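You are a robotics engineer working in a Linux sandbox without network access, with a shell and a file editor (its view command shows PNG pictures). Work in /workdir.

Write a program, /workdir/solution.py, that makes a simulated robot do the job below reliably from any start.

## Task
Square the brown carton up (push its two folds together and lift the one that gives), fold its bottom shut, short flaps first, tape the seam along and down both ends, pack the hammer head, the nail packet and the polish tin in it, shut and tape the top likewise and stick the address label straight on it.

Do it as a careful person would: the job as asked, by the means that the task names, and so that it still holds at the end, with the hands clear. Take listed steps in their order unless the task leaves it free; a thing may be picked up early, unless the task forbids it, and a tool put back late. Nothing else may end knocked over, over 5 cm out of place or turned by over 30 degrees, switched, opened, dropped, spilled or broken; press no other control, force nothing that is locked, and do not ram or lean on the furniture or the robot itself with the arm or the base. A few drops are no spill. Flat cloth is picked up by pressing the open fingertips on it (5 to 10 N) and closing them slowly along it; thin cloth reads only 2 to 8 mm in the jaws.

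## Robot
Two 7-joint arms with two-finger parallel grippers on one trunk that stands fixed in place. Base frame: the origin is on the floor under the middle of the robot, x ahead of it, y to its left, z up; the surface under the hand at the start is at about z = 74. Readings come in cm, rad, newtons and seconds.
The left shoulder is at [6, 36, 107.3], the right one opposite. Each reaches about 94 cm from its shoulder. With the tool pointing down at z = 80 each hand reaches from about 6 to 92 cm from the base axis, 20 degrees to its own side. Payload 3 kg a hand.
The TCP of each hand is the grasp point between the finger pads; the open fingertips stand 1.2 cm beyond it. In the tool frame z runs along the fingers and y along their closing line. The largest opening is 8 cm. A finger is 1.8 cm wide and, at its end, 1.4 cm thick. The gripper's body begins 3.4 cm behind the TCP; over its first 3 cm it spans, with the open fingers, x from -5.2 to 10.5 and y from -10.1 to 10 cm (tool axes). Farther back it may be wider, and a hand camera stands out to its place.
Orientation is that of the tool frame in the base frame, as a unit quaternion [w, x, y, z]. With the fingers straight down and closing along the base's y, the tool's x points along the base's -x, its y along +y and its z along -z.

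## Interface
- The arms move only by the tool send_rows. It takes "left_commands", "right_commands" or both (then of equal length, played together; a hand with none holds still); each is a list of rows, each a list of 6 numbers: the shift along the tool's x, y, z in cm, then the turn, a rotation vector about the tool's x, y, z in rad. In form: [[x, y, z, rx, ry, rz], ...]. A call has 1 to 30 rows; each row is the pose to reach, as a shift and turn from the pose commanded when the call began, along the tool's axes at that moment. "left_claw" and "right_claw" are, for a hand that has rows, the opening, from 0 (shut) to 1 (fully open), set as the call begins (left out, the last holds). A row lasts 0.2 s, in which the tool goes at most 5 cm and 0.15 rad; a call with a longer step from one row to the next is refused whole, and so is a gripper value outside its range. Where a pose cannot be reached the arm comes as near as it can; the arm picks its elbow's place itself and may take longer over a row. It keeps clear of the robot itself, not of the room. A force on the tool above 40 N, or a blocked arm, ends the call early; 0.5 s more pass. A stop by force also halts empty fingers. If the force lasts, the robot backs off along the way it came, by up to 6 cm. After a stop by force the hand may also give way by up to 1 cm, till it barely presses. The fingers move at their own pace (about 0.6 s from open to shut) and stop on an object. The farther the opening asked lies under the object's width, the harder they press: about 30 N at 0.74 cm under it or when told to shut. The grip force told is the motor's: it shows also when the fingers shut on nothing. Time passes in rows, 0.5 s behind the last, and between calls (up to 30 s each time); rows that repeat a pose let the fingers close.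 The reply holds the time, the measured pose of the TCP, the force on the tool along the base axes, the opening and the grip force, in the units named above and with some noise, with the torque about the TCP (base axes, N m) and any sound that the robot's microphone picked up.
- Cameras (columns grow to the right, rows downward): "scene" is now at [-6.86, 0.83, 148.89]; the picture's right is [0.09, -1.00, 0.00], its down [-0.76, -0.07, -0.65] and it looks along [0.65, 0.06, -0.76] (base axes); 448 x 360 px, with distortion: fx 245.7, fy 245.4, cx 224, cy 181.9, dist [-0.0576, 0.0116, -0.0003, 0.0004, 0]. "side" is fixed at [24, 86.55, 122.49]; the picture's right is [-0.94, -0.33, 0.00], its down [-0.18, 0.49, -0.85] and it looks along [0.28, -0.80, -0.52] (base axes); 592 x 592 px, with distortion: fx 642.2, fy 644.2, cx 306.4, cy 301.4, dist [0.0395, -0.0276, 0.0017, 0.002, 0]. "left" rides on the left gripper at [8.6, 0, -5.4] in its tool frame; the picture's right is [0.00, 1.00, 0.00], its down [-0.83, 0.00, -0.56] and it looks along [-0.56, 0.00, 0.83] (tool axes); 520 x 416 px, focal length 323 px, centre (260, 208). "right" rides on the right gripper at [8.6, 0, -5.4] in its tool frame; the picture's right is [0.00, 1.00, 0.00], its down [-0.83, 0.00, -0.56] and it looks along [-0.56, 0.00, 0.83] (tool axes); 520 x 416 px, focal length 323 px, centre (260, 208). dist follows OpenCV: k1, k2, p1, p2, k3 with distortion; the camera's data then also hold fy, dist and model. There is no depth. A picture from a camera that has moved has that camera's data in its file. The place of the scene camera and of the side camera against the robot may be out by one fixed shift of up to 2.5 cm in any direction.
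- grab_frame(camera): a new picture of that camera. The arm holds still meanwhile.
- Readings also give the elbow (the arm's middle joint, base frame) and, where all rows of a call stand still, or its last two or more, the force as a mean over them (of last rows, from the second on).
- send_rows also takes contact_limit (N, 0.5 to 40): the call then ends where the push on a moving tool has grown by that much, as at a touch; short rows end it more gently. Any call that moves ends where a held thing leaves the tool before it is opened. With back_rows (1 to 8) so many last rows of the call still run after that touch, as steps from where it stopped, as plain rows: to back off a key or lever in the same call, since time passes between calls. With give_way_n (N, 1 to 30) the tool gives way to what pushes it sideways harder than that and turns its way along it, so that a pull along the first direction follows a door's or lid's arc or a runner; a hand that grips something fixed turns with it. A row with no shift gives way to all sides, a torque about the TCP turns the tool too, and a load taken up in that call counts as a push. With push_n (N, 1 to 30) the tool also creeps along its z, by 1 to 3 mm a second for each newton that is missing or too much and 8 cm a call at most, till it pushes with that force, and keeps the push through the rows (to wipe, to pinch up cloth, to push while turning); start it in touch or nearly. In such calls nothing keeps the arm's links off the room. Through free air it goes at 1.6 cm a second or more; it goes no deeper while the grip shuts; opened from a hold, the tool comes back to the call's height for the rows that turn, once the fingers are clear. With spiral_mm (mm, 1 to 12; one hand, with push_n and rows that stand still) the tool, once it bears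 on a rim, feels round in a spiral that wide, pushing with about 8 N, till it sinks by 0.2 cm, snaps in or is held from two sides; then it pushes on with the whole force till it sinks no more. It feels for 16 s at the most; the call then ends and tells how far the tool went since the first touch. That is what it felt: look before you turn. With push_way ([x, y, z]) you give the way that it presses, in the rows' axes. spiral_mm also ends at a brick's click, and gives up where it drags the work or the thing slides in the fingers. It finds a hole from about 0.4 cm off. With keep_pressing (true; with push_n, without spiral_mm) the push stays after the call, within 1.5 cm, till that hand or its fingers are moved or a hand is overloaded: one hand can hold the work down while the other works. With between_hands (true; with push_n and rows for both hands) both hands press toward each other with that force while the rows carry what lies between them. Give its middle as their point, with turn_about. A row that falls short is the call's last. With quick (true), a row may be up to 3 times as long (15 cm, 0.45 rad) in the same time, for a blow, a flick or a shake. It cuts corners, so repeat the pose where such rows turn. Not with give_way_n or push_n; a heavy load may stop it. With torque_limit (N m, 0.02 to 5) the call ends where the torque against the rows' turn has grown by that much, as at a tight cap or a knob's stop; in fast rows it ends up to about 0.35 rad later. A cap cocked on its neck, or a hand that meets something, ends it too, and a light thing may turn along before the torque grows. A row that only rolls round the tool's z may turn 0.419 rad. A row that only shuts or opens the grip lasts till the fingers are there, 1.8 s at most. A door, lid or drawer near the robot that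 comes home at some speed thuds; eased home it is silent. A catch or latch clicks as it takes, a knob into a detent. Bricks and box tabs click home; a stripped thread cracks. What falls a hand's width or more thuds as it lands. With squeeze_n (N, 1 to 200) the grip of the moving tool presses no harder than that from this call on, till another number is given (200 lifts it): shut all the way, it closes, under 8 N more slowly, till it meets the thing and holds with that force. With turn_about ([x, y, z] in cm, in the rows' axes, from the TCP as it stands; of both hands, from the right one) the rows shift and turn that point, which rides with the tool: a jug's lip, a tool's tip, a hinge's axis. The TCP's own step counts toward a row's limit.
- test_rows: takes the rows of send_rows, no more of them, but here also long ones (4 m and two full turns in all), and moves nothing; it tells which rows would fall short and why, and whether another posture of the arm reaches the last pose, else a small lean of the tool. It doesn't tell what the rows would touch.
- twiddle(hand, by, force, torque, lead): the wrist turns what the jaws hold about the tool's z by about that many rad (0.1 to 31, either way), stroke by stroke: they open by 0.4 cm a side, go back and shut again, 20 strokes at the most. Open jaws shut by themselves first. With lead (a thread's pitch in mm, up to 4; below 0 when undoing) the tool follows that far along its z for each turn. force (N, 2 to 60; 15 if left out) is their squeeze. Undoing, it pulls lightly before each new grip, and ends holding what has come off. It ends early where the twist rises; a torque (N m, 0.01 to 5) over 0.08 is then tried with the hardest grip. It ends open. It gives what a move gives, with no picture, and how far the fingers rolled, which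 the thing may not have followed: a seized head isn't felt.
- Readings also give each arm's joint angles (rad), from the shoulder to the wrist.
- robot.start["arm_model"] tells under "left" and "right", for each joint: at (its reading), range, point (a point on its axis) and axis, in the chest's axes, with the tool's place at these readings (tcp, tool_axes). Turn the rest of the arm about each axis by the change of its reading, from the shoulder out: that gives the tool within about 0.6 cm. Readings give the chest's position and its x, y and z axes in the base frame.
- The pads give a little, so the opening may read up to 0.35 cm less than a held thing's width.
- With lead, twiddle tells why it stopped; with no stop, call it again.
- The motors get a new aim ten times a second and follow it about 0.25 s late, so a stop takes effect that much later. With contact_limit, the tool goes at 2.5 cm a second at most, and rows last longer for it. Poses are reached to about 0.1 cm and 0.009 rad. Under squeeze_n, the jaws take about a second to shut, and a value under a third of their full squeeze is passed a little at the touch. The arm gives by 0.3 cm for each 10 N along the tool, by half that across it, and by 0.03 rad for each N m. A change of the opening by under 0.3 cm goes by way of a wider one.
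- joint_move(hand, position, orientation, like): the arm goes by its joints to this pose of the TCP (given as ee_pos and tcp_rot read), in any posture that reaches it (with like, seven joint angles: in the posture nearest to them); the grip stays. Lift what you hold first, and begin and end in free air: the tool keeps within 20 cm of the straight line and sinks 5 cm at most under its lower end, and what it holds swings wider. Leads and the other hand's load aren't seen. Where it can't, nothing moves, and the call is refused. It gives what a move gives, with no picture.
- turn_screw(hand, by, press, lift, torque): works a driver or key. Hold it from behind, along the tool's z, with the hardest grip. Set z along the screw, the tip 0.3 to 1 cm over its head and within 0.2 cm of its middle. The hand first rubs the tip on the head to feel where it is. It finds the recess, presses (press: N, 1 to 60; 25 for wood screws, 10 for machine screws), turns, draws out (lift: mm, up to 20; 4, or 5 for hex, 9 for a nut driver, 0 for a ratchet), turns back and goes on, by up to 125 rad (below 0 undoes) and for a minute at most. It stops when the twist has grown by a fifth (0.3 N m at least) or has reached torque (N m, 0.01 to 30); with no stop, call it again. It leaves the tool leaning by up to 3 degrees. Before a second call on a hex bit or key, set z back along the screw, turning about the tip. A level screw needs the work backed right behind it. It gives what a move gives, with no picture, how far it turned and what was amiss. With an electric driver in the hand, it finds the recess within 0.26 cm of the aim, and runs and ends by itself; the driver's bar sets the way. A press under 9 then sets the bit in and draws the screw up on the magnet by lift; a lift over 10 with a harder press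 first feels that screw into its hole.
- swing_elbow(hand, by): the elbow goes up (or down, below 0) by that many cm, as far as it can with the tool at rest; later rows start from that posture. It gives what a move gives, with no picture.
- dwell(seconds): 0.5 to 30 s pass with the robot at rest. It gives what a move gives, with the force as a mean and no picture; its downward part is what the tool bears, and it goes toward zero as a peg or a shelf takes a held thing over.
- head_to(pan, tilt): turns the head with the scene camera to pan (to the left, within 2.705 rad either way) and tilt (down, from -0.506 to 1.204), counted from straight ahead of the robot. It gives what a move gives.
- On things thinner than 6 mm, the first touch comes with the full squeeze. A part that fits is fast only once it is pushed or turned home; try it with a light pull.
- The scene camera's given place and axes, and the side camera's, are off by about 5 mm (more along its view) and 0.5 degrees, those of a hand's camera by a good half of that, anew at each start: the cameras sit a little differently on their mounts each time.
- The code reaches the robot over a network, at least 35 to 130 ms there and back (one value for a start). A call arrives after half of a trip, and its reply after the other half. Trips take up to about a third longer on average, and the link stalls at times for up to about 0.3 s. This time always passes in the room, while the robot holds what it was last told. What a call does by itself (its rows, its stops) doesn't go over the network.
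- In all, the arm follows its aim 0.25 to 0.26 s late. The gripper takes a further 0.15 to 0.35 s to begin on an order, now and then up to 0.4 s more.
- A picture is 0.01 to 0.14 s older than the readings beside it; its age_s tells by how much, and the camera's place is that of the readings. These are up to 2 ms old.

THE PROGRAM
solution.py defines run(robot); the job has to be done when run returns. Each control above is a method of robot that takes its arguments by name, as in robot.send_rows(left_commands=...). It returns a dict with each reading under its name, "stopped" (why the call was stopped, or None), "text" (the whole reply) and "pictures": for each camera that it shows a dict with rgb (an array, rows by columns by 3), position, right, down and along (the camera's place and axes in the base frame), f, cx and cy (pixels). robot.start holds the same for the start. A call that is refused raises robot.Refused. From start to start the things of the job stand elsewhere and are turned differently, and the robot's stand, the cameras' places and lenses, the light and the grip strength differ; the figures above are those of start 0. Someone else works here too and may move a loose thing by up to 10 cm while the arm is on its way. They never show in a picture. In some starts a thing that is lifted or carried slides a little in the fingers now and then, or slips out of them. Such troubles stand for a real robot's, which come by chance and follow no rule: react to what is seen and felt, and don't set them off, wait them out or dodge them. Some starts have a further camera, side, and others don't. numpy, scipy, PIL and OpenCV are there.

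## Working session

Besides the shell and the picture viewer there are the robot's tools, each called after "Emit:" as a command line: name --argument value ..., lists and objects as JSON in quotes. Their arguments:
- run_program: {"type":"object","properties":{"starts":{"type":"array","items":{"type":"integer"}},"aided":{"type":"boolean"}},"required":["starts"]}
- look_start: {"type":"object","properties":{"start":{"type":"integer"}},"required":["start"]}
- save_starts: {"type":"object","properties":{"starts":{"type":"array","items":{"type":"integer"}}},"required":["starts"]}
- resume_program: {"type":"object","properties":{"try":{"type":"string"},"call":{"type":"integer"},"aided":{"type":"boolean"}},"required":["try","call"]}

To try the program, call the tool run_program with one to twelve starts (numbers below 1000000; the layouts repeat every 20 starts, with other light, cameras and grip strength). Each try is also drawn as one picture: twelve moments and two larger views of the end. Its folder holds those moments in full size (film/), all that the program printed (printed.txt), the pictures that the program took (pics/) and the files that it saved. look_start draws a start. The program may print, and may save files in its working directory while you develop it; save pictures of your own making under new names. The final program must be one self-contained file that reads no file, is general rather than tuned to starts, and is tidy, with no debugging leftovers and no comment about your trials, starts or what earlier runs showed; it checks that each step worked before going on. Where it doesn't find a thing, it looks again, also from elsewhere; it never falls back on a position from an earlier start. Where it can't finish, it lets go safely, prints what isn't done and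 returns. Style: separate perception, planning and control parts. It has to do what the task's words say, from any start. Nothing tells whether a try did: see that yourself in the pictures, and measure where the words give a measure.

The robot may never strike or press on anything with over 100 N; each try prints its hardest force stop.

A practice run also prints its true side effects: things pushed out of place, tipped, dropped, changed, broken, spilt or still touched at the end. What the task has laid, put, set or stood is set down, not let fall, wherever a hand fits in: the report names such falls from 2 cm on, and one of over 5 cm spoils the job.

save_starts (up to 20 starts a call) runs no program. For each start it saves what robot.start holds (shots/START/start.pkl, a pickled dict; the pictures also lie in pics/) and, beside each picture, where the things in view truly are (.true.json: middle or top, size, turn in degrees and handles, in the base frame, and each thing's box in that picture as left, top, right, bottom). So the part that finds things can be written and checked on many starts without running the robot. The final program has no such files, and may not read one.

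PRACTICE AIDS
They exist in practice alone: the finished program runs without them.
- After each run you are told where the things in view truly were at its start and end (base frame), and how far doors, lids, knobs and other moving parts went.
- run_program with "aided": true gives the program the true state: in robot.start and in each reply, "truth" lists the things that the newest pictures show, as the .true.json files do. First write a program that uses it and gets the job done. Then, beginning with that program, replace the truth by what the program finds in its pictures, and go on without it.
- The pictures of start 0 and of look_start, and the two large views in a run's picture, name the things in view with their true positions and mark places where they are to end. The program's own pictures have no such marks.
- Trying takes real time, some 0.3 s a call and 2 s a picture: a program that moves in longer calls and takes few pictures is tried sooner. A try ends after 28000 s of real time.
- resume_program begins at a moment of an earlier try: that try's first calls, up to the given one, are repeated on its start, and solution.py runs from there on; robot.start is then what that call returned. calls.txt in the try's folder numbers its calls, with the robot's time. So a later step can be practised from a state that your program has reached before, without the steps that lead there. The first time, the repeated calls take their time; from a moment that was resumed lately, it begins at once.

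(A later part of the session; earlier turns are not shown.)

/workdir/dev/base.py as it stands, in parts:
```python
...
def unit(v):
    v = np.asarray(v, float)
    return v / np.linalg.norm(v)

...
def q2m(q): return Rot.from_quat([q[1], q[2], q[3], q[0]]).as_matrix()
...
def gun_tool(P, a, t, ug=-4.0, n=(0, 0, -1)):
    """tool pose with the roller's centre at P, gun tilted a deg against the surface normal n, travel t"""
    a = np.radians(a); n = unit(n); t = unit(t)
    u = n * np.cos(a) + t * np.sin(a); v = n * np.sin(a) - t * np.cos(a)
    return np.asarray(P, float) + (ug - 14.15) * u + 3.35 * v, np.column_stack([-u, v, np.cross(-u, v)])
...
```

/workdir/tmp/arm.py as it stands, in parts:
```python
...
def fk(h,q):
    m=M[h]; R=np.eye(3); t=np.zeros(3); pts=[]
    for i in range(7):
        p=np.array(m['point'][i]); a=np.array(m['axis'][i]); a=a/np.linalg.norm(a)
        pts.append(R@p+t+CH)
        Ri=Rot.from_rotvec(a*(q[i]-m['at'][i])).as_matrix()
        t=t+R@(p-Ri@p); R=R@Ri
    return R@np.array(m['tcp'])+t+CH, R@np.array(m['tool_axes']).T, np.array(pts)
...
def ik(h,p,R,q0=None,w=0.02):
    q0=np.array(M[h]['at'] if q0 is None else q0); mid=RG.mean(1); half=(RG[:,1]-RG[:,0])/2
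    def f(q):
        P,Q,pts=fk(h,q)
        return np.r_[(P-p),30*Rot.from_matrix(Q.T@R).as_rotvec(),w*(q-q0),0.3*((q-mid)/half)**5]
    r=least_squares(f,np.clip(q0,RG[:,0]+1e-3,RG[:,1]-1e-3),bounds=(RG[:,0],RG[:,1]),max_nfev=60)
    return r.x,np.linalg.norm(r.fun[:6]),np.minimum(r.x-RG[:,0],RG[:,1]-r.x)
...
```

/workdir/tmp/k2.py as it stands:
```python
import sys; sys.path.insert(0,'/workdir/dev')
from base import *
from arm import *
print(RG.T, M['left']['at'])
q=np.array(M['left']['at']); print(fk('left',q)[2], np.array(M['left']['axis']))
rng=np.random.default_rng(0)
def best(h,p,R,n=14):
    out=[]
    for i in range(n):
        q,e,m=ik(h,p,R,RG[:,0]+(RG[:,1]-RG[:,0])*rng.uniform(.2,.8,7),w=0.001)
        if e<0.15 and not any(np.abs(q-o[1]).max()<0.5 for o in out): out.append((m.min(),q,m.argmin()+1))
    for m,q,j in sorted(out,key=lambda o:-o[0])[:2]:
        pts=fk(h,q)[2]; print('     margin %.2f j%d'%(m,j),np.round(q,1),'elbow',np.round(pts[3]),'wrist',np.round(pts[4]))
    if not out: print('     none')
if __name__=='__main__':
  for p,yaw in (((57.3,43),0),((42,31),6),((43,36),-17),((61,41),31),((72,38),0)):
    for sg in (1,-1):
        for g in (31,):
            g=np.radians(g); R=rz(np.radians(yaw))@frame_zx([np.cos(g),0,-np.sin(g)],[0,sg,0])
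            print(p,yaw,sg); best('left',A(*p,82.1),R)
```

View /workdir/tmp/m.png

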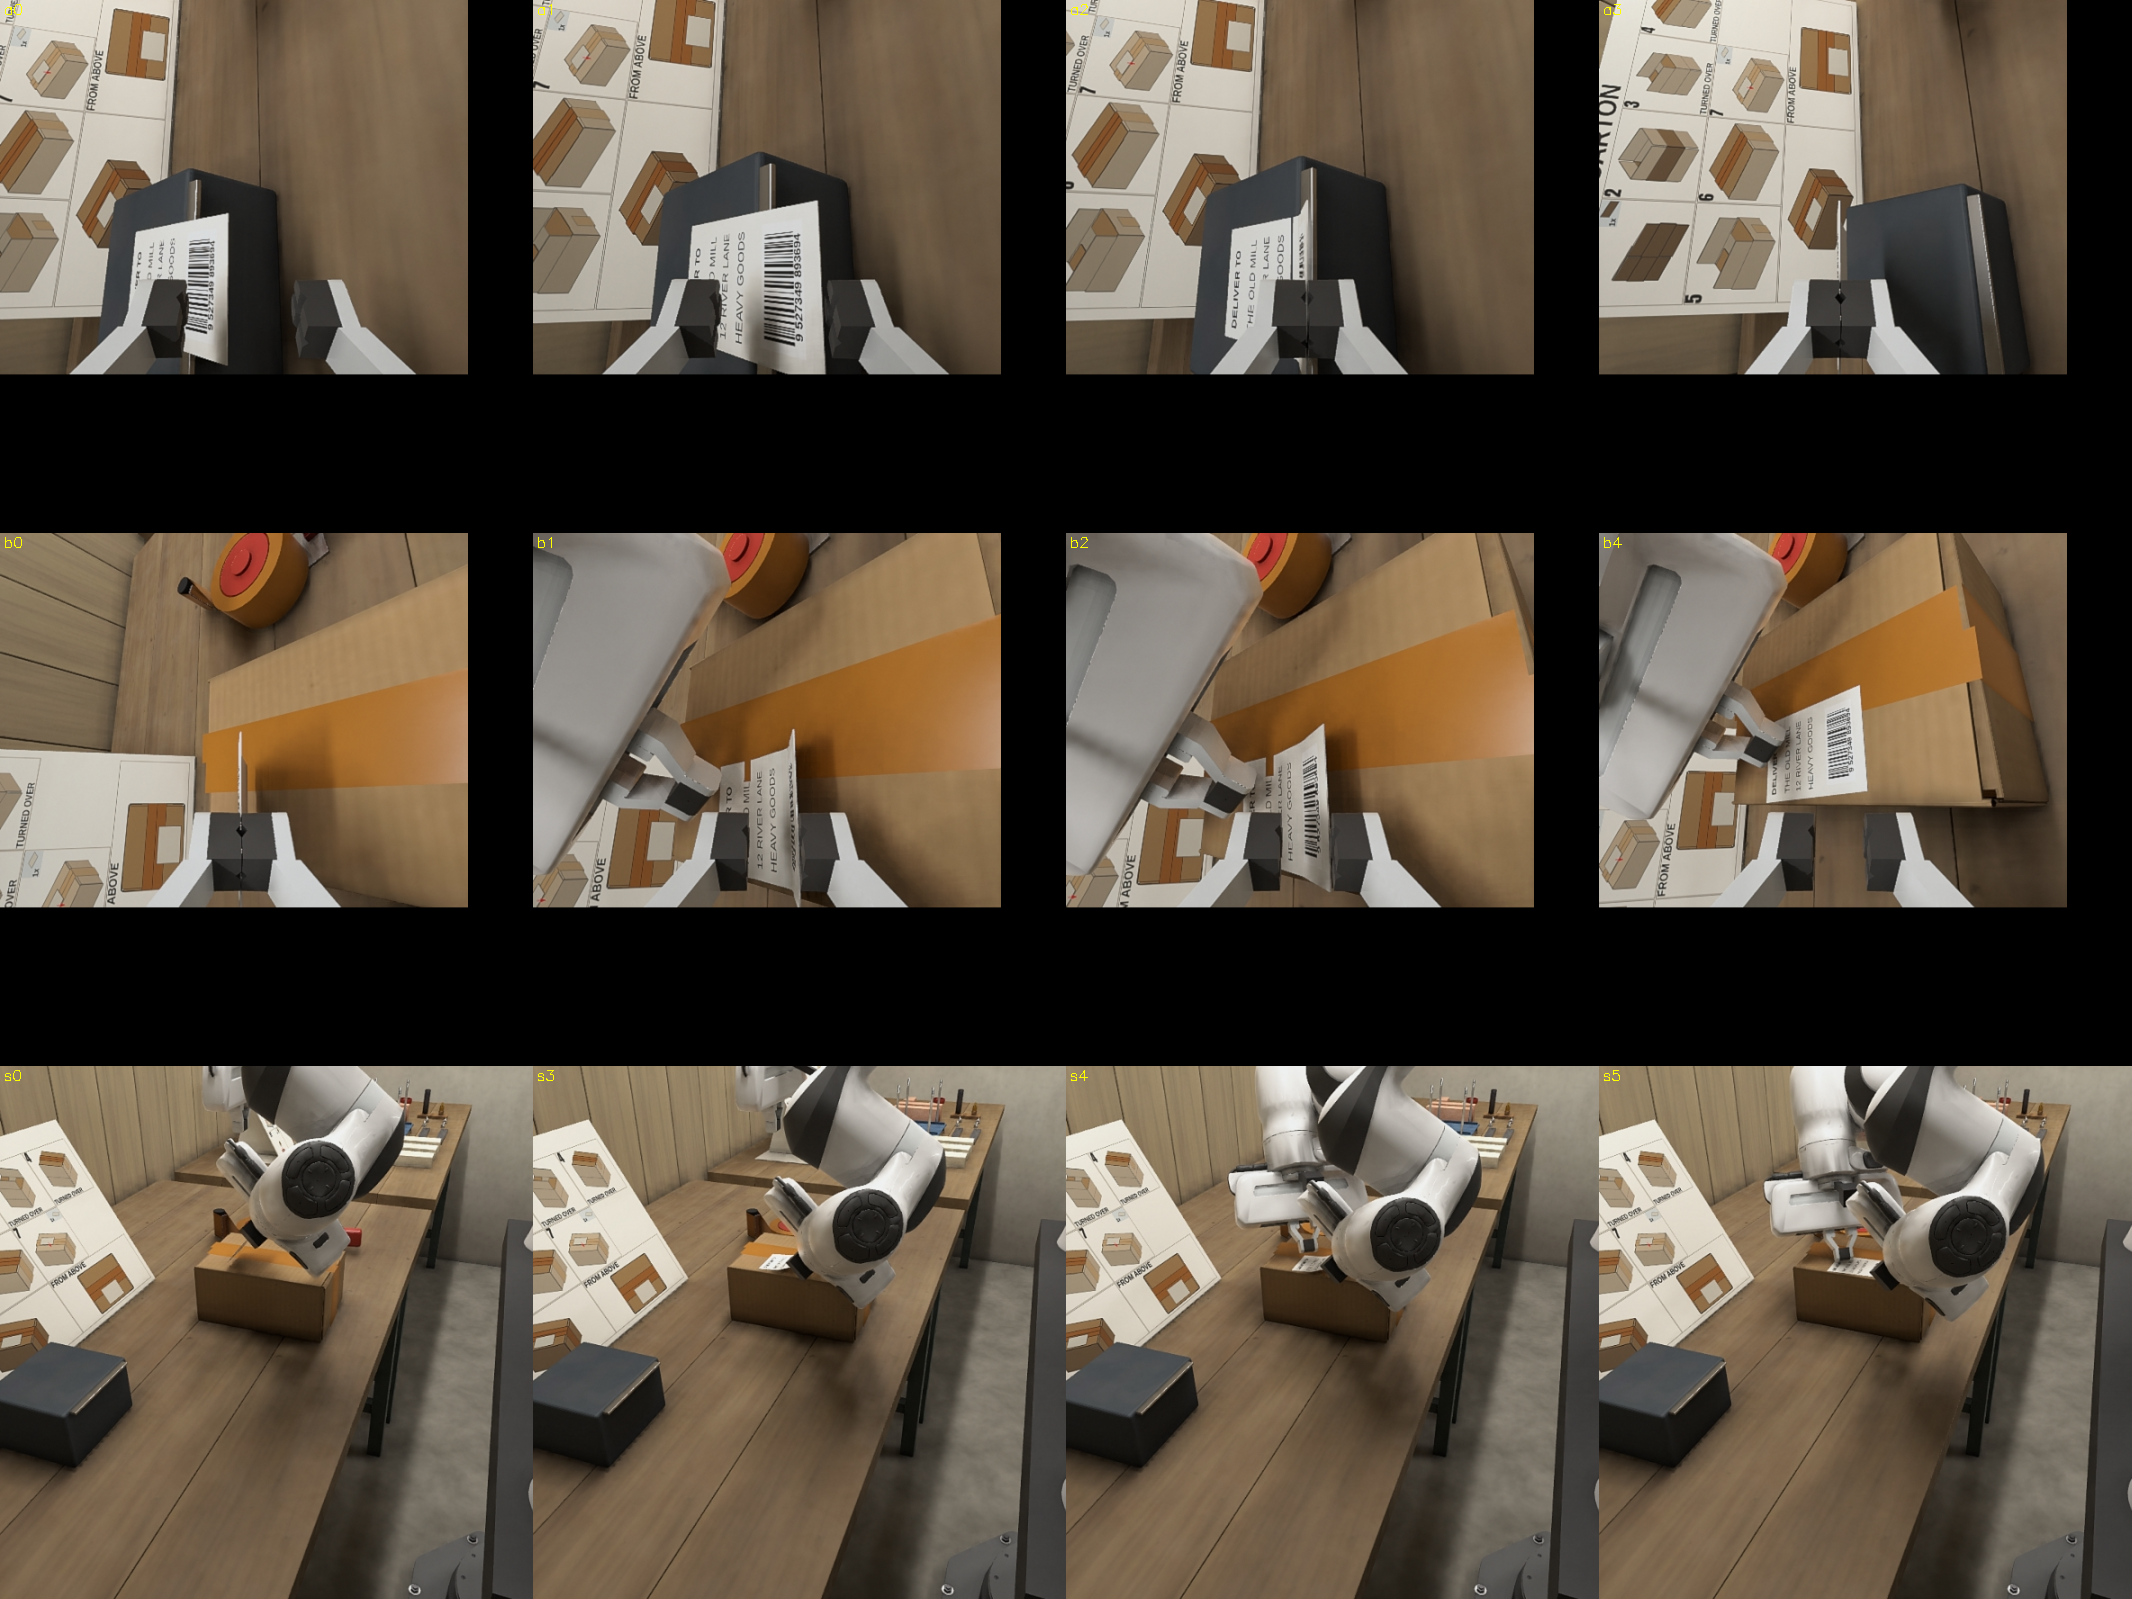

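```bash
cd /workdir
grep -l "slide\|push_n" dev/e[1-9].py; cat dev/e3.py | head -30; cat dev/e4.py | head -20; cat runs/009*/solution.py | sed -n '/^def run/,$p' | head -20; head -8 runs/009*/printed.txt | cut -c1-250; ls runs | tr '\n' ' '
```

```text
def run(robot):
    b = Bot(robot)
    RL = lean([0, -1, 0], 0, True); RR = lean([0, 1, 0], 0, True)
    b.move(left=[([45, 45, 100], RL)], right=[tip([56, 17, 80], DOWN)], claws=dict(left=0.5, right=1))
    b.go('right', tip([56, 17, 75.6], DOWN))
    b.go('right', tip([56, 17, 74.0], DOWN), v=0.15, contact_limit=4); b.show()
    p = b.cmd['right'][0] - [0, 0, 0.15]
    b.go('right', (p, DOWN), hold=3); b.show()
    b.go('right', (p + [-6, -2, 0], DOWN), (p + [-6, -2, 5], DOWN), v=1)
    th = state(b, name='s0')
    o = A(*th['brown carton']['centre'][:2], 0) - [51, 19, 0]
    b.move(left=[tip(o + [51, 31.5, 85], RL)], right=[tip(o + [51, -7.5, 85], RR)], claws=dict(left=0.5, right=0.5))
    b.move(left=[tip(o + [51, 31.0, 74.2], RL), tip(o + [51, 30.1, 74.2], RL)], right=[tip(o + [51, -7, 74.2], RR)], v=2)
    b.go('right', tip(o + [51, -4.5, 74.2], RR), v=0.15, contact_limit=5); b.show()
    p0 = b.cmd['right'][0] + [0, 0.3, 0]
    b.go('right', (p0, RR), hold=3); b.show()
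    def arc(a0, a1):
        return [(p0 + [0, 14 * (np.cos(np.radians(2)) - np.cos(a)), 14 * (np.sin(a) - np.sin(np.radians(2)))], RR) for a in np.radians(np.arange(a0, a1 + 0.1, 2.0))]
    a = 2
    for a1 in (10, 20, 30):
        b.go('right', *arc(a + 2, a1), hold=4); b.show(a1); a = a1
        state(b, name='a%d' % a1)
    b.go('left', *[tip(o + [51, 29.2, 74.2 + 1.8 * np.sin(np.radians(t))], lean([0, -1, 0], t), (0.9, 0, 1.2)) for t in range(5, 46, 5)]); b.show()
    for a1 in (50, 76):
        b.go('right', *arc(a + 2, a1), hold=4); b.show(a1); a = a1
        state(b, name='a%d' % a1)
    b.go('right', *arc(40, 74)[::-1], hold=4); b.show()
    state(b, name='back')
    b.go('right', (b.cmd['right'][0] + [0, -5, 3], RR))
    state(b, name='rel')
def run(robot):
    b = Bot(robot)
    X, By, zB, t, g = 50.6, 12.95, 74.2, 0.4, 2.0
    def vee(phi, dz=0):
        be = np.radians(max(45, phi / 2)); f = np.radians(phi)
        R = frame([0, np.cos(be), -np.sin(be)], [0, np.sin(be), np.cos(be)])
        Uz = zB + 14 * np.sin(f) + t / 2
        Lz = Uz - g * np.cos(be)
        Ly = By - (Lz - zB) / np.tan(max(f, be)) - t / 2 / np.sin(f) if f > be else By - 14 * np.cos(f) - 0.3 + g * np.cos(be) / np.tan(be)
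        return tip([X, Ly, Lz + dz], R, (0, -g / 2, 1.2))
    p, R = vee(34, 0.5)
    b.go('right', (p - R[:, 2] * 6, R), claw=g / 8); b.show()
    b.go('right', (p, R), v=1); b.show()
    b.go('right', *[vee(a, 0.5 * max(0, (50 - a) / 16)) for a in range(36, 78, 3)], hold=4); b.show(75)
    state(b, name='v75')
    for i in range(3):
        b.go('right', vee(75, -0.1 * (i + 1)), hold=4); b.show(i)
        if b.force('right')[2] > 4: break
    dz = -0.1 * (i + 1)
    state(b, name='v75b')
def run(robot):
    b = Bot(robot)
    X, Ay = 48.0, 27.5
    RL = lean([0, -1, 0], 0, True); RR = lean([0, 1, 0], 0, False)
    b.move(left=[([45, 45, 100], RL)], right=[tip([51, 12, 80], DOWN)], claws=dict(left=0.6, right=1))
    b.go('right', tip([51, 12, 74.85], DOWN), hold=2, v=2); b.show()
    p = b.cmd['right'][0]
    b.go('right', (p + [-3, -1.5, 0], DOWN), (p + [-3, -1.5, 5], DOWN), v=1)
    th = state(b, name='s0')
    X, Ay = th['brown carton']['centre'][0], th['brown carton']['centre'][1] + 10
    Cy = Ay - 34
    b.move(left=[tip([X, Ay + 1.8, 85], RL)], right=[tip([X, Cy - 1.8, 85], RR)], claws=dict(left=0.6, right=0.6))
    b.move(left=[tip([X, Ay + 1.8, 74.15], RL), tip([X, Ay + 0.9, 74.15], RL)], right=[tip([X, Cy - 1.8, 74.15], RR), tip([X, Cy - 0.7, 74.15], RR)], v=2, hold=3); b.show('in')
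    def cpt(sq, al):
        return tip([X, Ay - (34.1 - sq) * np.cos(al) - 0.9, 74.15 + (34.1 - sq) * np.sin(al)], RR)
    b.go('right', *[cpt(0.45, np.radians(a)) for a in range(1, 10)], hold=3); b.show('up')
    for sq in np.arange(0.6, 2.1, 0.15):
        b.go('right', cpt(sq, np.radians(9)), hold=2); b.show('%.2f' % sq)
        if abs(b.force('right')[1]) < 8 and sq > 0.8: break
    state(b, name='pop')
 t=5.0 L [ 45.  45. 100.] F[-0.8 -0.6  0.1] w4.79 | R [51.  12.  76.4] F[-0.5 -2.   8.4] w8.03
[s0] Bb=0 Bt=0 Bw=178 Fb=0 Ft=0 Lb=0 Lt=0 lw=2 | carton [48.0, 17.5, 74.2] y-90.0 t0 | inside [44.1, 17.5, 81.3] y-90.0 tNone
in t=13.5 L [48.1 28.5 75.3] F[-1.   2.1  0.5] w4.79 | R [47.9 -7.3 75.3] F[ 0.4 -2.8  0.9] w4.81
up t=16.6 L [48.1 28.6 75.3] F[ 0.2  5.8 -0.3] w4.79 | R [48.  -6.7 80.6] F[ 0.4 -5.7  0.2] w4.81
0.60 t=17.8 L [48.1 28.6 75.3] F[-0.4  5.6  0.2] w4.79 | R [48.  -6.7 80.6] F[ 0.2 -6.8  1.3] w4.81
0.75 t=19.0 L [48.1 28.7 75.3] F[-0.8  8.5 -0.2] w4.79 | R [48.  -6.6 80.6] F[ 0.4 -9.3  0.3] w4.81
0.90 t=20.3 L [48.1 28.7 75.3] F[-0.2 10.4  0.4] w4.79 | R [48.  -6.6 80.5] F[  0.  -10.8   1.9] w4.81
1.05 t=21.5 L [48.1 28.8 75.3] F[ 0.4 11.4  0. ] w4.79 | R [48.  -6.5 80.5] F[ -0.4 -13.    1.4] w4.81
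002_start8 003_start0 004_start9 005_start9 006_start5 007_start5 008_start5 009_start0 010_start0 011_start0 012_start0 013_start0 014_start0 015_start0 016_start0 017_start0 018_start0 019_start0 020_start0 021_start0 022_start0 023_start0 024_start0 025_start0 026_start0 027_start0 028_start0 029_start0 030_start0 031_start0 032_start0 033_start0 034_start0 035_start0 036_start0 037_start0 038_start0 039_start0 
```

```bash
cd /workdir/tmp; python3 - <<'E'
import pickle,numpy as np,cv2,sys
sys.path.insert(0,'../dev')
from base import *
np.set_printoptions(precision=3)
T=[]
for s in range(20):
    S=pickle.load(open(f'../shots/{s}/start.pkl','rb'))
    o=''
    for h in ('left','right'):
        p=S['pictures'][h]; R=q2m(S[h+'_tcp_rot'])
        o+=' %s w%.2f cam%s al%s f%.0f'%(np.round(S[h+'_ee_pos']),S[h+'_grip_width'],R.T@(np.array(p['position'])-S[h+'_ee_pos']),R.T@p['along'],p['f'])
        if s<10: T.append(p['rgb'][290:,:,::-1])
    if s<20: print(s,o[:200])
cv2.imwrite('m.png',np.vstack([np.hstack(T[i:i+4]) for i in range(0,20,4)]))
print(S.keys()); print({k:(v if k!='rgb' else v.shape) for k,v in p.items()})
E
```

```text
0  [ 44.  38. 106.] w7.99 cam[ 8.59 -0.05 -5.51] al[-0.563 -0.001  0.826] f323 [ 56.  -2. 101.] w8.03 cam[ 8.58 -0.03 -5.49] al[-0.563 -0.001  0.826] f323
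1  [ 39.  40. 100.] w8.00 cam[ 8.56 -0.03 -5.5 ] al[-0.561 -0.001  0.828] f323 [ 57.   4. 103.] w8.01 cam[ 8.57 -0.03 -5.5 ] al[-0.561 -0.     0.828] f323
2  [ 46.  39. 106.] w7.99 cam[ 8.64  0.04 -5.51] al[-0.563 -0.001  0.826] f323 [ 68.  -2. 102.] w8.00 cam[ 8.65  0.04 -5.48] al[-0.563 -0.001  0.827] f323
3  [ 56.  32. 102.] w8.00 cam[ 8.64 -0.04 -5.5 ] al[-0.563 -0.001  0.827] f323 [ 53. -11. 107.] w8.00 cam[ 8.67 -0.04 -5.5 ] al[-0.563 -0.002  0.827] f323
4  [ 46.  45. 102.] w8.01 cam[ 8.49 -0.01 -5.24] al[-0.562  0.002  0.827] f323 [ 48.  -4. 100.] w7.98 cam[ 8.66   0.017 -5.46 ] al[-0.562  0.001  0.827] f323
5  [40. 44. 99.] w8.02 cam[ 8.65  0.04 -5.53] al[-0.562  0.001  0.827] f323 [ 41.   4. 106.] w8.01 cam[ 8.63  0.03 -5.51] al[-0.562  0.001  0.827] f323
6  [38. 55. 99.] w7.98 cam[ 8.62 -0.03 -5.49] al[-0.562  0.001  0.827] f323 [ 48.   8. 104.] w8.02 cam[ 8.62 -0.05 -5.5 ] al[-0.562  0.001  0.827] f323
7  [ 49.  26. 107.] w7.99 cam[ 8.66  0.03 -5.53] al[-0.562  0.001  0.827] f323 [ 62. -12.  99.] w7.97 cam[ 8.62  0.05 -5.49] al[-0.563  0.001  0.827] f323
8  [46. 30. 99.] w7.99 cam[ 8.59  0.   -5.52] al[-0.562  0.002  0.827] f323 [ 58.  -3. 108.] w8.02 cam[ 8.56 -0.01 -5.49] al[-0.562  0.002  0.827] f323
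9  [44. 51. 99.] w8.01 cam[ 8.61  0.06 -5.54] al[-0.563  0.001  0.827] f323 [ 52.   2. 100.] w8.00 cam[ 8.59  0.05 -5.52] al[-0.563  0.001  0.827] f323
10  [ 46.  32. 104.] w7.99 cam[ 8.62 -0.05 -5.53] al[-0.563  0.     0.827] f323 [ 67. -14. 101.] w8.00 cam[ 8.64 -0.03 -5.52] al[-0.562  0.     0.827] f323
11  [ 44.  28. 105.] w8.02 cam[ 8.64 -0.01 -5.5 ] al[-0.563  0.002  0.827] f323 [ 48.  -8. 103.] w7.99 cam[ 8.64  0.02 -5.47] al[-0.563  0.002  0.827] f323
12  [ 39.  40. 107.] w8.02 cam[ 8.66 -0.02 -5.54] al[-0.562 -0.001  0.827] f323 [ 62.  -2. 102.] w7.99 cam[ 8.66 -0.01 -5.52] al[-0.562 -0.001  0.827] f323
13  [ 47.  42. 108.] w8.01 cam[ 8.64  0.01 -5.5 ] al[-0.563  0.     0.826] f323 [ 54.  -2. 108.] w8.00 cam[ 8.67  0.03 -5.46] al[-0.563  0.     0.826] f323
14  [ 42.  35. 105.] w8.00 cam[ 8.6   0.03 -5.46] al[-0.561  0.001  0.828] f323 [ 64.   2. 103.] w8.01 cam[ 8.58  0.02 -5.49] al[-0.561  0.     0.828] f323
15  [ 54.  39. 105.] w7.99 cam[ 8.66 -0.06 -5.5 ] al[-0.561  0.     0.828] f323 [ 60. -19. 103.] w8.00 cam[ 8.64 -0.01 -5.5 ] al[-0.561  0.     0.828] f323
16  [ 43.  33. 103.] w7.98 cam[ 8.65 -0.02 -5.51] al[-0.562 -0.002  0.827] f323 [ 51.  -4. 100.] w8.01 cam[ 8.64 -0.01 -5.49] al[-0.562 -0.002  0.827] f323
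17  [56. 38. 99.] w8.01 cam[ 8.65 -0.04 -5.51] al[-0.562 -0.     0.827] f323 [ 62. -11. 101.] w7.97 cam[ 8.66 -0.01 -5.49] al[-0.563 -0.001  0.827] f323
18  [ 40.  37. 102.] w7.99 cam[ 8.63 -0.02 -5.51] al[-0.561  0.001  0.828] f323 [ 65.   3. 104.] w8.00 cam[ 8.64 -0.05 -5.49] al[-0.56   0.001  0.828] f323
19  [ 46.  42. 105.] w7.99 cam[ 8.59 -0.03 -5.51] al[-0.562  0.001  0.827] f323 [ 61. -11. 107.] w7.99 cam[ 8.59 -0.05 -5.49] al[-0.562  0.001  0.827] f323
dict_keys(['stopped', 'text', 'time_s', 'left_ee_pos', 'left_tcp_rot', 'left_ft_force', 'left_ft_torque', 'left_grip_width', 'left_grasp_force', 'left_joint angles', 'left_elbow', 'right_ee_pos', 'right_tcp_rot', 'right_ft_force', 'right_ft_torque', 'right_grip_width', 'right_grasp_force', 'right_joint angles', 'right_elbow', 'chest position', 'chest axes', 'head pan, tilt', 'pictures', 'arm_model'])
{'position': array([ 52.23, -10.72, 112.17]), 'right': array([-0.002,  1.   , -0.   ]), 'down': array([0.827, 0.001, 0.562]), 'along': array([ 0.562,  0.001, -0.827]), 'f': 323.0, 'cx': 260.0, 'cy': 208.0, 'age_s': 0.039, 'rgb': (416, 520, 3)}
```

View /workdir/tmp/m.png

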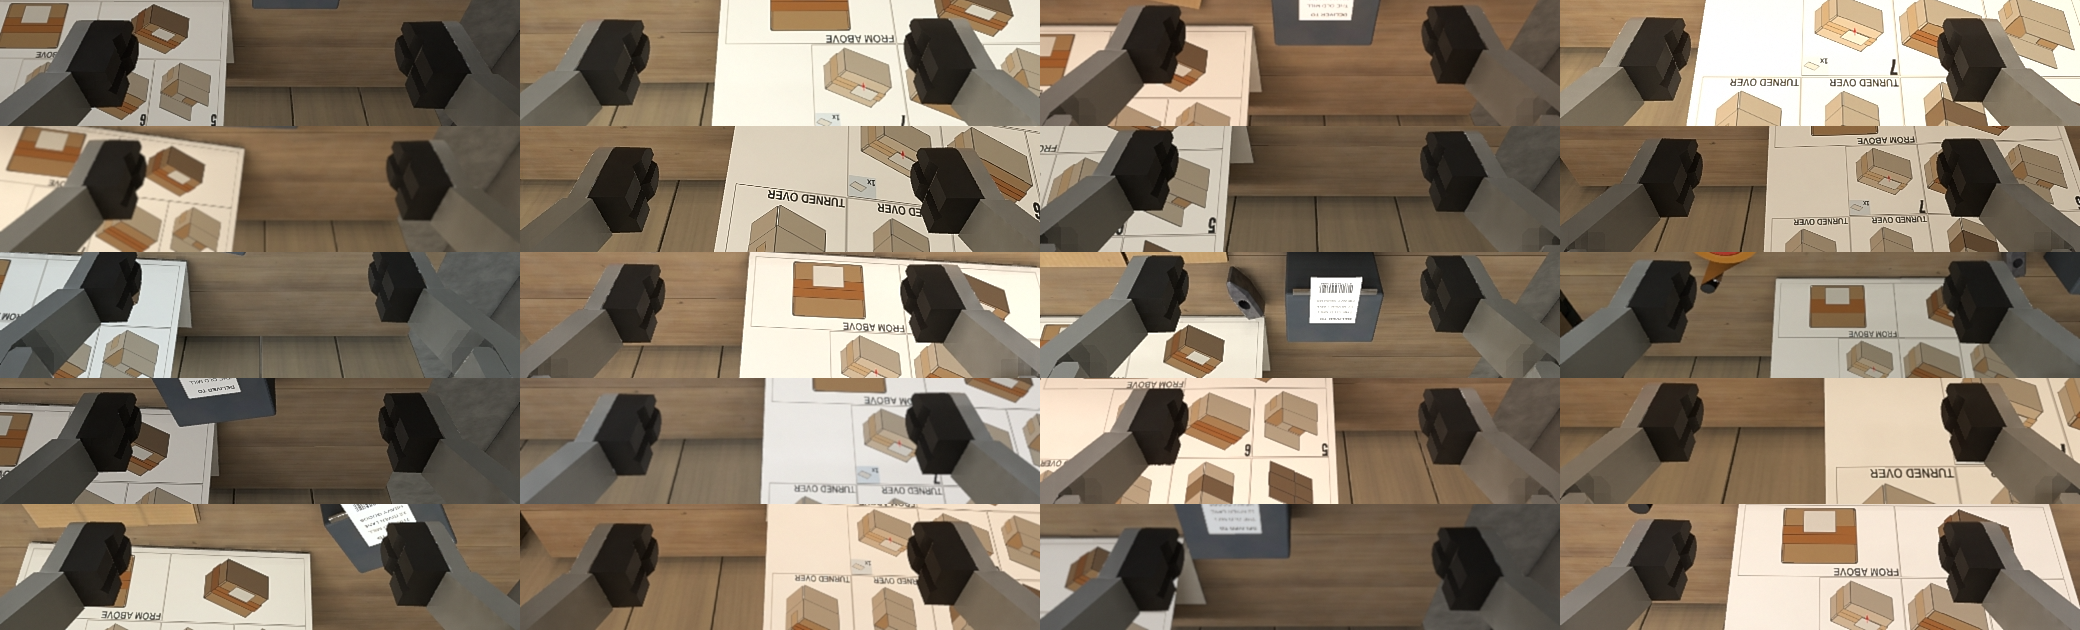

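```bash
cd /workdir; for r in 016 025 027 029 036; do echo == $r; grep -v "^\[" runs/${r}_start0/printed.txt | cut -c1-150 | grep -v "^ t=" | head -42; done; python3 -c "import cv2; print(cv2.__version__, hasattr(cv2,'SIFT_create'))"
```

```text
== 016
14 2.0
18 6.0
gave t=25.9 L [47.9 28.9 75.3] F[-0.5  8.   0.6] w4.79 | R [48.1 -6.8 76.7] F[ 1.  -7.8 -0.5] w4.80
6.2
24 t=29.8 L [47.9 28.9 75.3] F[-1.  12.1 -0.7] w4.83 | R [48.  -6.4 80.5] F[  0.2 -12.9   2.1] w4.80
30 t=32.6 L [47.8 21.8 75.3] F[-0.5  4.9 -1.8] w4.83 | R [ 48.1 -12.6  81.9] F[-0.1 -4.8  0.8] w4.80
50 t=36.1 L [48.  19.  75.6] F[ 0.5  6.  -1.9] w4.83 | R [ 48.1 -12.6  85.7] F[-0.7 -5.4  3. ] w4.80
65 t=38.9 L [47.9 18.9 75.6] F[ 0.2  2.  -1. ] w4.80 | R [48.  -9.5 87.4] F[-0.1 -1.8  0.4] w4.80
80 t=41.7 L [47.9 19.2 75.6] F[-0.3  2.5 -0.9] w4.80 | R [48.  -6.  87.5] F[-0.4 -2.8  3.5] w4.80
100 t=45.2 L [47.9 18.2 81.4] F[-0.3  1.3 -0.9] w4.80 | R [48.1 -5.5 87.5] F[ 0.5 -2.2  3. ] w4.80
140 t=50.6 L [48.1 15.1 88.4] F[-1.1 17.9  2.5] w4.80 | R [48.3 -2.  87.2] F[  0.3 -17.6   0.9] w4.80
101 t=55.8 L [47.9 18.6 80.7] F[-0.5 -1.1 -1.2] w4.80 | R [48.  -4.8 87.5] F[ 0.  -0.6  0.4] w4.80
85 t=58.8 L [47.9 18.9 78.7] F[ 0.1  0.2 -0.6] w4.80 | R [48.1 -7.2 87.1] F[0.5 0.  0.6] w4.80
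== 025
straddle t=182.1 L [47.5  7.9 91.8] F[-1.4  1.2 15.1] w4.71 | R [ 54.1 -19.2  99.7] F[1.  0.  0.2] w4.85
shut p [ 53.7 -22.4  76.8] F [ 0.6 -1.   0.9] T [0.04, 0.26, 0.01] w2.19 g30
free p [77.7  8.1 97.5] F [-0.2 -0.5 -4.6] T [-0.02, -0.1, 0.01] w2.19 g30
press p [76.5  7.8 97.6] F [ 5.5  0.3 -3.7] T [0.01, -0.82, -0.13] w2.21 g30
86 p [76.5  7.8 99. ] F [ 5.7 -0.5 -4.8] T [-0.04, -0.83, -0.07] w2.23 g30
   note: ['heard: rip']
88 p [ 76.5   7.7 101. ] F [ 3.6  0.2 -5. ] T [-0.08, -0.63, -0.02] w2.23 g30
   note: ['heard: rip']
89.8 p [ 76.5   7.8 102.9] F [ 4.3 -0.1 -4.6] T [-0.08, -0.72, -0.03] w2.23 g30
   note: ['heard: rip']
c30 p [ 76.3   7.8 104. ] F [ 5.5 -0.3  0.6] T [0.03, -0.28, -0.05] w2.23 g30
c60 p [ 75.4   7.9 104.6] F [ 0.5  0.1 -3.8] T [-0.01, 0.03, -0.03] w2.18 g30
c90 p [ 74.4   7.9 104.8] F [-0.4 -0.1 -4.3] T [0.0, -0.08, 0.03] w2.18 g30
top p [ 69.6   7.9 106.8] F [-0.2 -0.6 -4.2] T [0.01, -0.02, -0.07] w2.18 g30
top p [ 66.5   7.9 106.9] F [-0.1 -0.3 -4. ] T [0.0, -0.03, -0.02] w2.18 g30
== 027
up p [ 65.    7.9 108.3] F [ 3.4  0.  -4.3] T [-0.04, -0.5, -0.07] w2.21 g30
c0 p [ 64.9   7.8 108.9] F [ 2.9 -0.1 -3. ] T [-0.06, -0.43, -0.04] w2.21 g29
c30 p [ 64.8   7.9 109.4] F [ 0.6 -0.6 -3.3] T [0.02, -0.15, -0.02] w2.19 g30
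c60 p [ 64.5   7.8 109.8] F [ 1.6  0.1 -0.7] T [-0.01, -0.17, 0.01] w2.19 g30
   note: ['heard: rip']
c90 p [ 64.1   7.9 110. ] F [ 3.2 -0.8  0.8] T [0.01, -0.25, -0.05] w2.19 g30
   note: ['heard: rip']
top p [ 61.6   8.  110. ] F [0.6 0.1 3. ] T [-0.08, 0.1, 0.02] w2.19 g30
   note: ['heard: rip']
top p [ 58.6   7.9 110. ] F [0.8 0.3 6.4] T [-0.07, 0.06, -0.02] w2.19 g30
   note: ['heard: rip']
alone p [ 58.7   8.  110. ] F [ 1.2 -0.6  5.8] T [-0.13, 0.09, 0.03] w2.19 g30
side t=225.5 L [52.  13.6 91.8] F[-3.5 -0.1 15.4] w4.76 | R [ 58.6   8.  110. ] F[-0.1  0.1  4.8] w2.19
   note: ['heard: rip']
top p [ 50.4   7.9 110. ] F [1.2 0.2 5.1] T [-0.07, -0.2, 0.01] w2.19 g30
   note: ['heard: rip, rip']
top p [ 42.2   7.8 109.5] F [0.3 0.7 3.3] T [-0.05, -0.23, 0.03] w2.19 g30
   note: ['heard: rip, rip']
top p [ 33.3   7.8 107.6] F [ 0.6 -0.4 -0.2] T [-0.05, -0.25, 0.02] w2.19 g30
== 029
c0 p [ 31.3   7.8 106.6] F [-1.2  0.5  3.5] T [-0.12, -0.4, -0.02] w2.19 g30
c30 p [ 28.3   7.9 104.4] F [-1.6 -0.4 -3.2] T [-0.06, 0.32, -0.02] w2.19 g30
c60 p [ 25.4   7.9 100.8] F [ 0.6 -0.7 -4.6] T [0.0, 0.24, -0.02] w2.19 g30
c90 p [23.4  7.9 96.8] F [-2.6  0.4 -1. ] T [-0.04, -0.13, -0.04] w2.19 g30
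   note: ['heard: rip']
88.5 p [23.3  7.9 95. ] F [-5.6 -0.5 -3.9] T [0.02, 0.52, -0.04] w2.19 g30
   note: ['heard: rip']
86.5 p [23.3  7.9 93. ] F [-4.3 -0.1 -4. ] T [0.01, 0.55, 0.01] w2.19 g30
84.5 p [23.4  7.9 91. ] F [-5.   0.7 -3.5] T [0.04, 0.53, 0.0] w2.19 g30
-55 p [27.8  8.  97.8] F [-0.3  0.3 -4.1] T [0.01, 0.26, -0.04] w2.22 g30
-45 p [30.3  7.9 99.8] F [-0.2 -0.3 -3.2] T [0.02, 0.37, -0.03] w2.22 g31
   note: ['heard: snap']
-41 p [ 31.4   7.9 100.5] F [-0.5 -0.3 -4. ] T [0.02, 0.32, 0.01] w2.22 g30
off p [ 26.    7.9 100.6] F [ 0.3  0.1 -3.9] T [0.03, 0.21, -0.03] w2.22 g30
   note: ['right hand out of reach, approached as far as the arm can: row 9 (row 9: joint 2 at its end (1 is at the shoul']
   off by right 1.86 0.007 [ 25.3  -8.1 101.8] [ 25.3 -10.  101.9] [-0.6 -0.1 -3.4] ['right hand out of reach, approached as far as the arm can: row 9
off p [ 25.3  -8.1 101.8] F [-0.6 -0.1 -3.4] T [-0.01, 0.25, -0.01] w2.22 g30
   off by left 0.72 0.014 [69.   8.  99.3] [ 69.   8. 100.] [ 0.6 -0.4  0.1] []
== 036
shut p [ 53.8 -18.9  77. ] F [ 1.2 -1.1 -0.5] T [0.06, -0.19, -0.13] w2.20 g30
free p [73.5  7.4 93.5] F [ 0.3  0.  -4.4] T [-0.02, -0.04, 0.01] w2.20 g30
press p [72.7  7.4 93.5] F [ 2.8  0.  -4.2] T [-0.01, -0.55, 0.06] w2.20 g30
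   note: ['heard: rip']
80.75 p [71.5  7.5 97.1] F [ 2.9  0.7 -4.6] T [0.02, -0.45, 0.07] w2.20 g30
83.25 p [ 68.5   7.5 100.7] F [ 1.8  0.5 -4.6] T [-0.02, -0.27, 0.01] w2.20 g30
   note: ['heard: snap, rip']
corner p [ 64.2   7.5 103. ] F [ 1.5 -0.4 -0.8] T [-0.07, -0.19, 0.05] w2.20 g30
   note: ['heard: rip']
10 p [ 63.9   7.5 103. ] F [ 3.7 -0.2  3.8] T [-0.06, -0.53, 0.05] w2.20 g29
   note: ['heard: rip']
7.5 p [ 61.1   7.6 103.1] F [0.6 0.3 4.4] T [-0.11, 0.23, 0.0] w2.20 g30
   note: ['heard: rip']
5 p [ 58.6   7.5 103.2] F [ 0.5 -0.6  4. ] T [-0.03, 0.08, -0.01] w2.20 g30
side t=546.0 L [52.  13.3 84.9] F[-2.8 -0.1 13. ] w6.35 | R [ 58.6   7.5 103.2] F[0.4 0.1 4.2] w2.20
   note: ['heard: rip, rip, rip']
-3 p [ 46.1   7.5 102.9] F [1.2 0.3 5.8] T [-0.03, -0.38, -0.01] w2.20 g30
   note: ['heard: rip, rip']
-10 p [ 35.8   7.4 102.1] F [1.2 0.6 2.3] T [-0.01, -0.37, -0.03] w2.20 g30
   note: ['heard: rip']
corner p [23.7  7.5 90.9] F [-3.8  0.3 -4. ] T [0.0, 0.55, 0.06] w2.20 g30
83.05 p [23.8  7.5 90.9] F [-4.  -0.4 -3. ] T [0.01, 0.55, 0.05] w2.20 g30
   note: ['heard: rip']
80.75 p [23.6  7.5 88.6] F [-4.8 -0.9 -4.5] T [0.02, 0.63, 0.07] w2.20 g30
   note: ['heard: rip, snap, rip']
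77.95 p [23.6  7.5 85.6] F [-4.9  0.4 -4.7] T [-0.01, 0.58, 0.03] w2.20 g30
-55 p [27.3  7.5 91. ] F [-1.4  0.1 -4.2] T [-0.04, 0.43, 0.0] w2.19 g30
-45 p [29.7  7.5 93.1] F [-1.4 -0.3 -4.2] T [-0.02, 0.44, 0.0] w2.19 g30
   note: ['heard: snap']
-41 p [30.8  7.5 93.8] F [-1.9 -0.5 -4.6] T [-0.03, 0.48, 0.06] w2.19 g30
above p [ 54.2 -18.8  79.2] F [ 0.4  0.5 -3. ] T [-0.11, 0.27, 0.02] w2.20 g30
   note: ['stopped in row 9 (right hand): the force on the tool changed by as much as was asked; the commanded pose now l']
down p [ 54.3 -18.9  77. ] F [-0.7  0.7 -3.2] T [-0.14, 0.3, 0.03] w2.20 g30
4.12.0 True
```

```bash
cd /workdir/tmp; cat > k4.py <<'E'
from k2 import *
import sys
def chain(h,poses,q,tag):
    worst=(9,)
    for p,R,name in poses:
        q,e,m=ik(h,p,R,q)
        print('   %-14s err %.1f margin %.2f j%d'%(name,e,m.min(),m.argmin()+1),np.round(q,1),np.round(fk(h,q)[2][3]), np.round(p))
    return q
T=[-1,0,0]
for W in ((42,-2),(42,13),(59,3)):
  for Z,leg in ((90.35,6),(83.5,4.4)):
    print(W,Z); xf=W[0]+11.55; xn=W[0]-11.55
    G=lambda x,z,t:(*gun_tool([x,W[1],z],t,T),'%.0f %.0f %d'%(x,z,t))
    chain('right',[G(xf+2,Z-leg,30),G(xf,Z,-5),G(xn,Z,-45),G(xn,Z,-70),G(xn,Z-leg,-70)],[0.3,0.3,-0.3,2.1,1.5,1.5,-1.],'')
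E
python3 k4.py | tail -36; grep -h "joint angles" ../runs/036_start0/printed.txt | head; python3 - <<'E'
import pickle,numpy as np,cv2,sys
sys.path.insert(0,'../dev')
from base import *
S=pickle.load(open('../shots/0/start.pkl','rb')); P=S['pictures']
sift=cv2.SIFT_create()
def feats(p):
    k,d=sift.detectAndCompute(cv2.resize(cv2.cvtColor(p['rgb'],cv2.COLOR_RGB2GRAY),None,fx=2,fy=2,interpolation=cv2.INTER_CUBIC),None); return (np.array([x.pt for x in k])+.5)/2,d
import glob
ps=[P['left'],P['right']]+[pickle.load(open(f,'rb'))[0] for f in ('../runs/039_start0/a0.pkl','../runs/039_start0/a3.pkl')]
F=[feats(p) for p in ps]; pts=[]
ray=lambda p,u: unit(p['along']+p['right']*(u[0]-p['cx'])/p['f']+p['down']*(u[1]-p['cy'])/p['f'])
for i in range(4):
  for j in range(i):
    for a,b in cv2.BFMatcher().knnMatch(F[i][1],F[j][1],k=2):
        if a.distance<.75*b.distance:
            r,s=ray(ps[i],F[i][0][a.queryIdx]),ray(ps[j],F[j][0][a.trainIdx])
            t=np.linalg.lstsq(np.c_[r,-s],ps[j]['position']-ps[i]['position'],rcond=None)[0]
            X,Y=ps[i]['position']+t[0]*r,ps[j]['position']+t[1]*s
            if np.linalg.norm(X-Y)<1 and t.min()>15 and r@s<.96: pts.append((X+Y)/2)
pts=np.array(pts); print(len(pts)); print(pts[np.argsort(pts[:,2])][::max(1,len(pts)//16)])
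E
```

```text
(42, -2) 90.35
   56 84 30       err 0.0 margin 0.84 j7 [-0.1  0.7  0.4  1.8  1.6  1.3  1.2] [ 32. -35. 127.] [68. -2. 98.]
   54 90 -5       err 0.0 margin 0.81 j4 [-0.4  0.2  0.7  2.2  1.7  1.3  0.6] [ 19. -36. 137.] [ 55.  -2. 109.]
   30 90 -45      err 0.0 margin 0.07 j4 [ 1.9 -1.3 -1.2  3.   2.5  0.3 -1.3] [ 22. -61. 120.] [ 20.  -2. 106.]
   30 90 -70      err 0.0 margin 0.00 j4 [ 2.  -1.4 -1.7  3.   2.6  0.4 -2.3] [ 27. -61. 112.] [ 15.  -2. 100.]
   30 84 -70      err 0.0 margin 0.05 j4 [ 2.1 -1.4 -2.   3.   2.3  0.4 -2.3] [ 28. -60. 109.] [15. -2. 94.]
(42, -2) 83.5
   56 79 30       err 0.0 margin 0.91 j7 [-0.   0.8  0.3  1.7  1.6  1.3  1.2] [ 34. -34. 125.] [68. -2. 93.]
   54 84 -5       err 0.0 margin 0.82 j4 [-0.4  0.4  0.8  2.2  1.7  1.2  0.5] [ 24. -38. 134.] [ 55.  -2. 102.]
   30 84 -45      err 0.0 margin 0.09 j4 [ 2.  -1.3 -1.6  3.   2.3  0.3 -1.5] [ 26. -61. 114.] [20. -2. 99.]
   30 84 -70      err 0.0 margin 0.06 j4 [ 2.1 -1.4 -2.   3.   2.2  0.4 -2.2] [ 28. -60. 109.] [15. -2. 93.]
   30 79 -70      err 0.0 margin 0.10 j4 [ 2.2 -1.4 -2.1  2.9  2.1  0.5 -2.2] [ 30. -58. 109.] [15. -2. 88.]
(42, 13) 90.35
   56 84 30       err 0.0 margin 0.81 j7 [0.1 0.9 0.5 1.5 1.6 1.  1.3] [ 34. -29. 123.] [68. 13. 98.]
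   54 90 -5       err 0.0 margin 1.08 j4 [-0.3  0.6  1.1  2.   1.7  0.8  0.6] [ 28. -36. 132.] [ 55.  13. 109.]
   30 90 -45      err 0.0 margin 0.18 j5 [ 0.9 -0.2  0.3  2.7  2.7  1.  -0.5] [  4. -34. 140.] [ 20.  13. 106.]
   30 90 -70      err 0.0 margin 0.02 j5 [ 1.9 -0.1 -0.7  2.8  2.8  1.1 -1.2] [ 10. -31. 139.] [ 15.  13. 100.]
   30 84 -70      err 0.0 margin 0.18 j5 [-0.1  0.5  1.2  2.7  2.7  1.2 -1.6] [ 24. -30. 134.] [15. 13. 94.]
(42, 13) 83.5
   56 79 30       err 0.0 margin 0.78 j2 [0.1 0.9 0.5 1.5 1.6 1.  1.2] [ 35. -28. 120.] [68. 13. 93.]
   54 84 -5       err 0.0 margin 1.06 j2 [-0.2  0.7  0.9  2.   1.7  0.8  0.4] [ 30. -35. 129.] [ 55.  13. 102.]
   30 84 -45      err 0.0 margin 0.17 j5 [ 0.8 -0.   0.4  2.7  2.7  1.2 -0.6] [  9. -29. 139.] [20. 13. 99.]
   30 84 -70      err 0.0 margin 0.26 j5 [-0.2  0.8  1.2  2.7  2.6  1.  -1.8] [ 32. -33. 127.] [15. 13. 93.]
   30 79 -70      err 0.0 margin 0.41 j5 [-0.2  1.2  1.1  2.6  2.5  0.9 -2. ] [ 37. -36. 117.] [15. 13. 88.]
(59, 3) 90.35
   73 84 30       err 0.6 margin 0.16 j2 [0.  1.6 1.1 0.5 0.5 1.1 1.9] [ 37. -28. 104.] [85.  3. 98.]
   71 90 -5       err 8.9 margin 0.00 j4 [0.3 1.5 0.  0.1 1.5 1.5 1.5] [ 37. -27. 102.] [ 72.   3. 109.]
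   47 90 -45      err 36.0 margin 0.00 j4 [0.4 1.6 0.  0.1 1.6 1.9 0.7] [ 35. -23.  99.] [ 37.   3. 106.]
   47 90 -70      err 39.2 margin 0.00 j4 [0.5 1.7 0.  0.1 1.6 1.9 0.1] [ 32. -22.  94.] [ 32.   3. 100.]
   47 84 -70      err 0.0 margin 0.30 j4 [-0.4  0.3  1.   2.7  2.1  1.2 -1.1] [ 20. -34. 137.] [32.  3. 94.]
(59, 3) 83.5
   73 79 30       err 1.2 margin 0.08 j2 [0.  1.6 1.2 0.5 0.4 1.1 1.8] [ 37. -28. 102.] [85.  3. 93.]
   71 84 -5       err 0.0 margin 0.65 j2 [-0.4  1.1  1.1  1.5  1.   0.8  0.9] [ 36. -41. 119.] [ 72.   3. 102.]
   47 84 -45      err 0.0 margin 0.45 j4 [-0.9  0.9  1.5  2.6  1.9  0.6 -0.7] [ 28. -51. 127.] [37.  3. 99.]
   47 84 -70      err 0.0 margin 0.39 j4 [-0.8  1.   1.3  2.6  1.9  0.6 -1.5] [ 31. -51. 122.] [32.  3. 93.]
   47 79 -70      err 0.0 margin 0.43 j4 [-0.7  1.   1.2  2.6  1.9  0.7 -1.5] [ 33. -49. 121.] [32.  3. 88.]
280
[[132.1  12.   53.7]
 [ 93.2  34.3  69.5]
 [ 93.1  16.   73.5]
 [ 93.4  15.6  74.1]
 [ 92.5   2.8  75.2]
 [ 76.   32.2  77.4]
 [ 76.8  33.7  79. ]
 [ 77.4  38.4  79.9]
 [ 96.2  10.   80.3]
 [ 79.9  23.2  80.7]
 [ 97.1  13.1  81.2]
 [ 78.8  25.5  82.2]
 [ 79.   21.4  82.5]
 [ 79.1  45.7  83.1]
 [ 63.2  45.   84.3]
 [ 80.8  29.6  85.9]
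 [ 81.9  34.9  87.8]]
```

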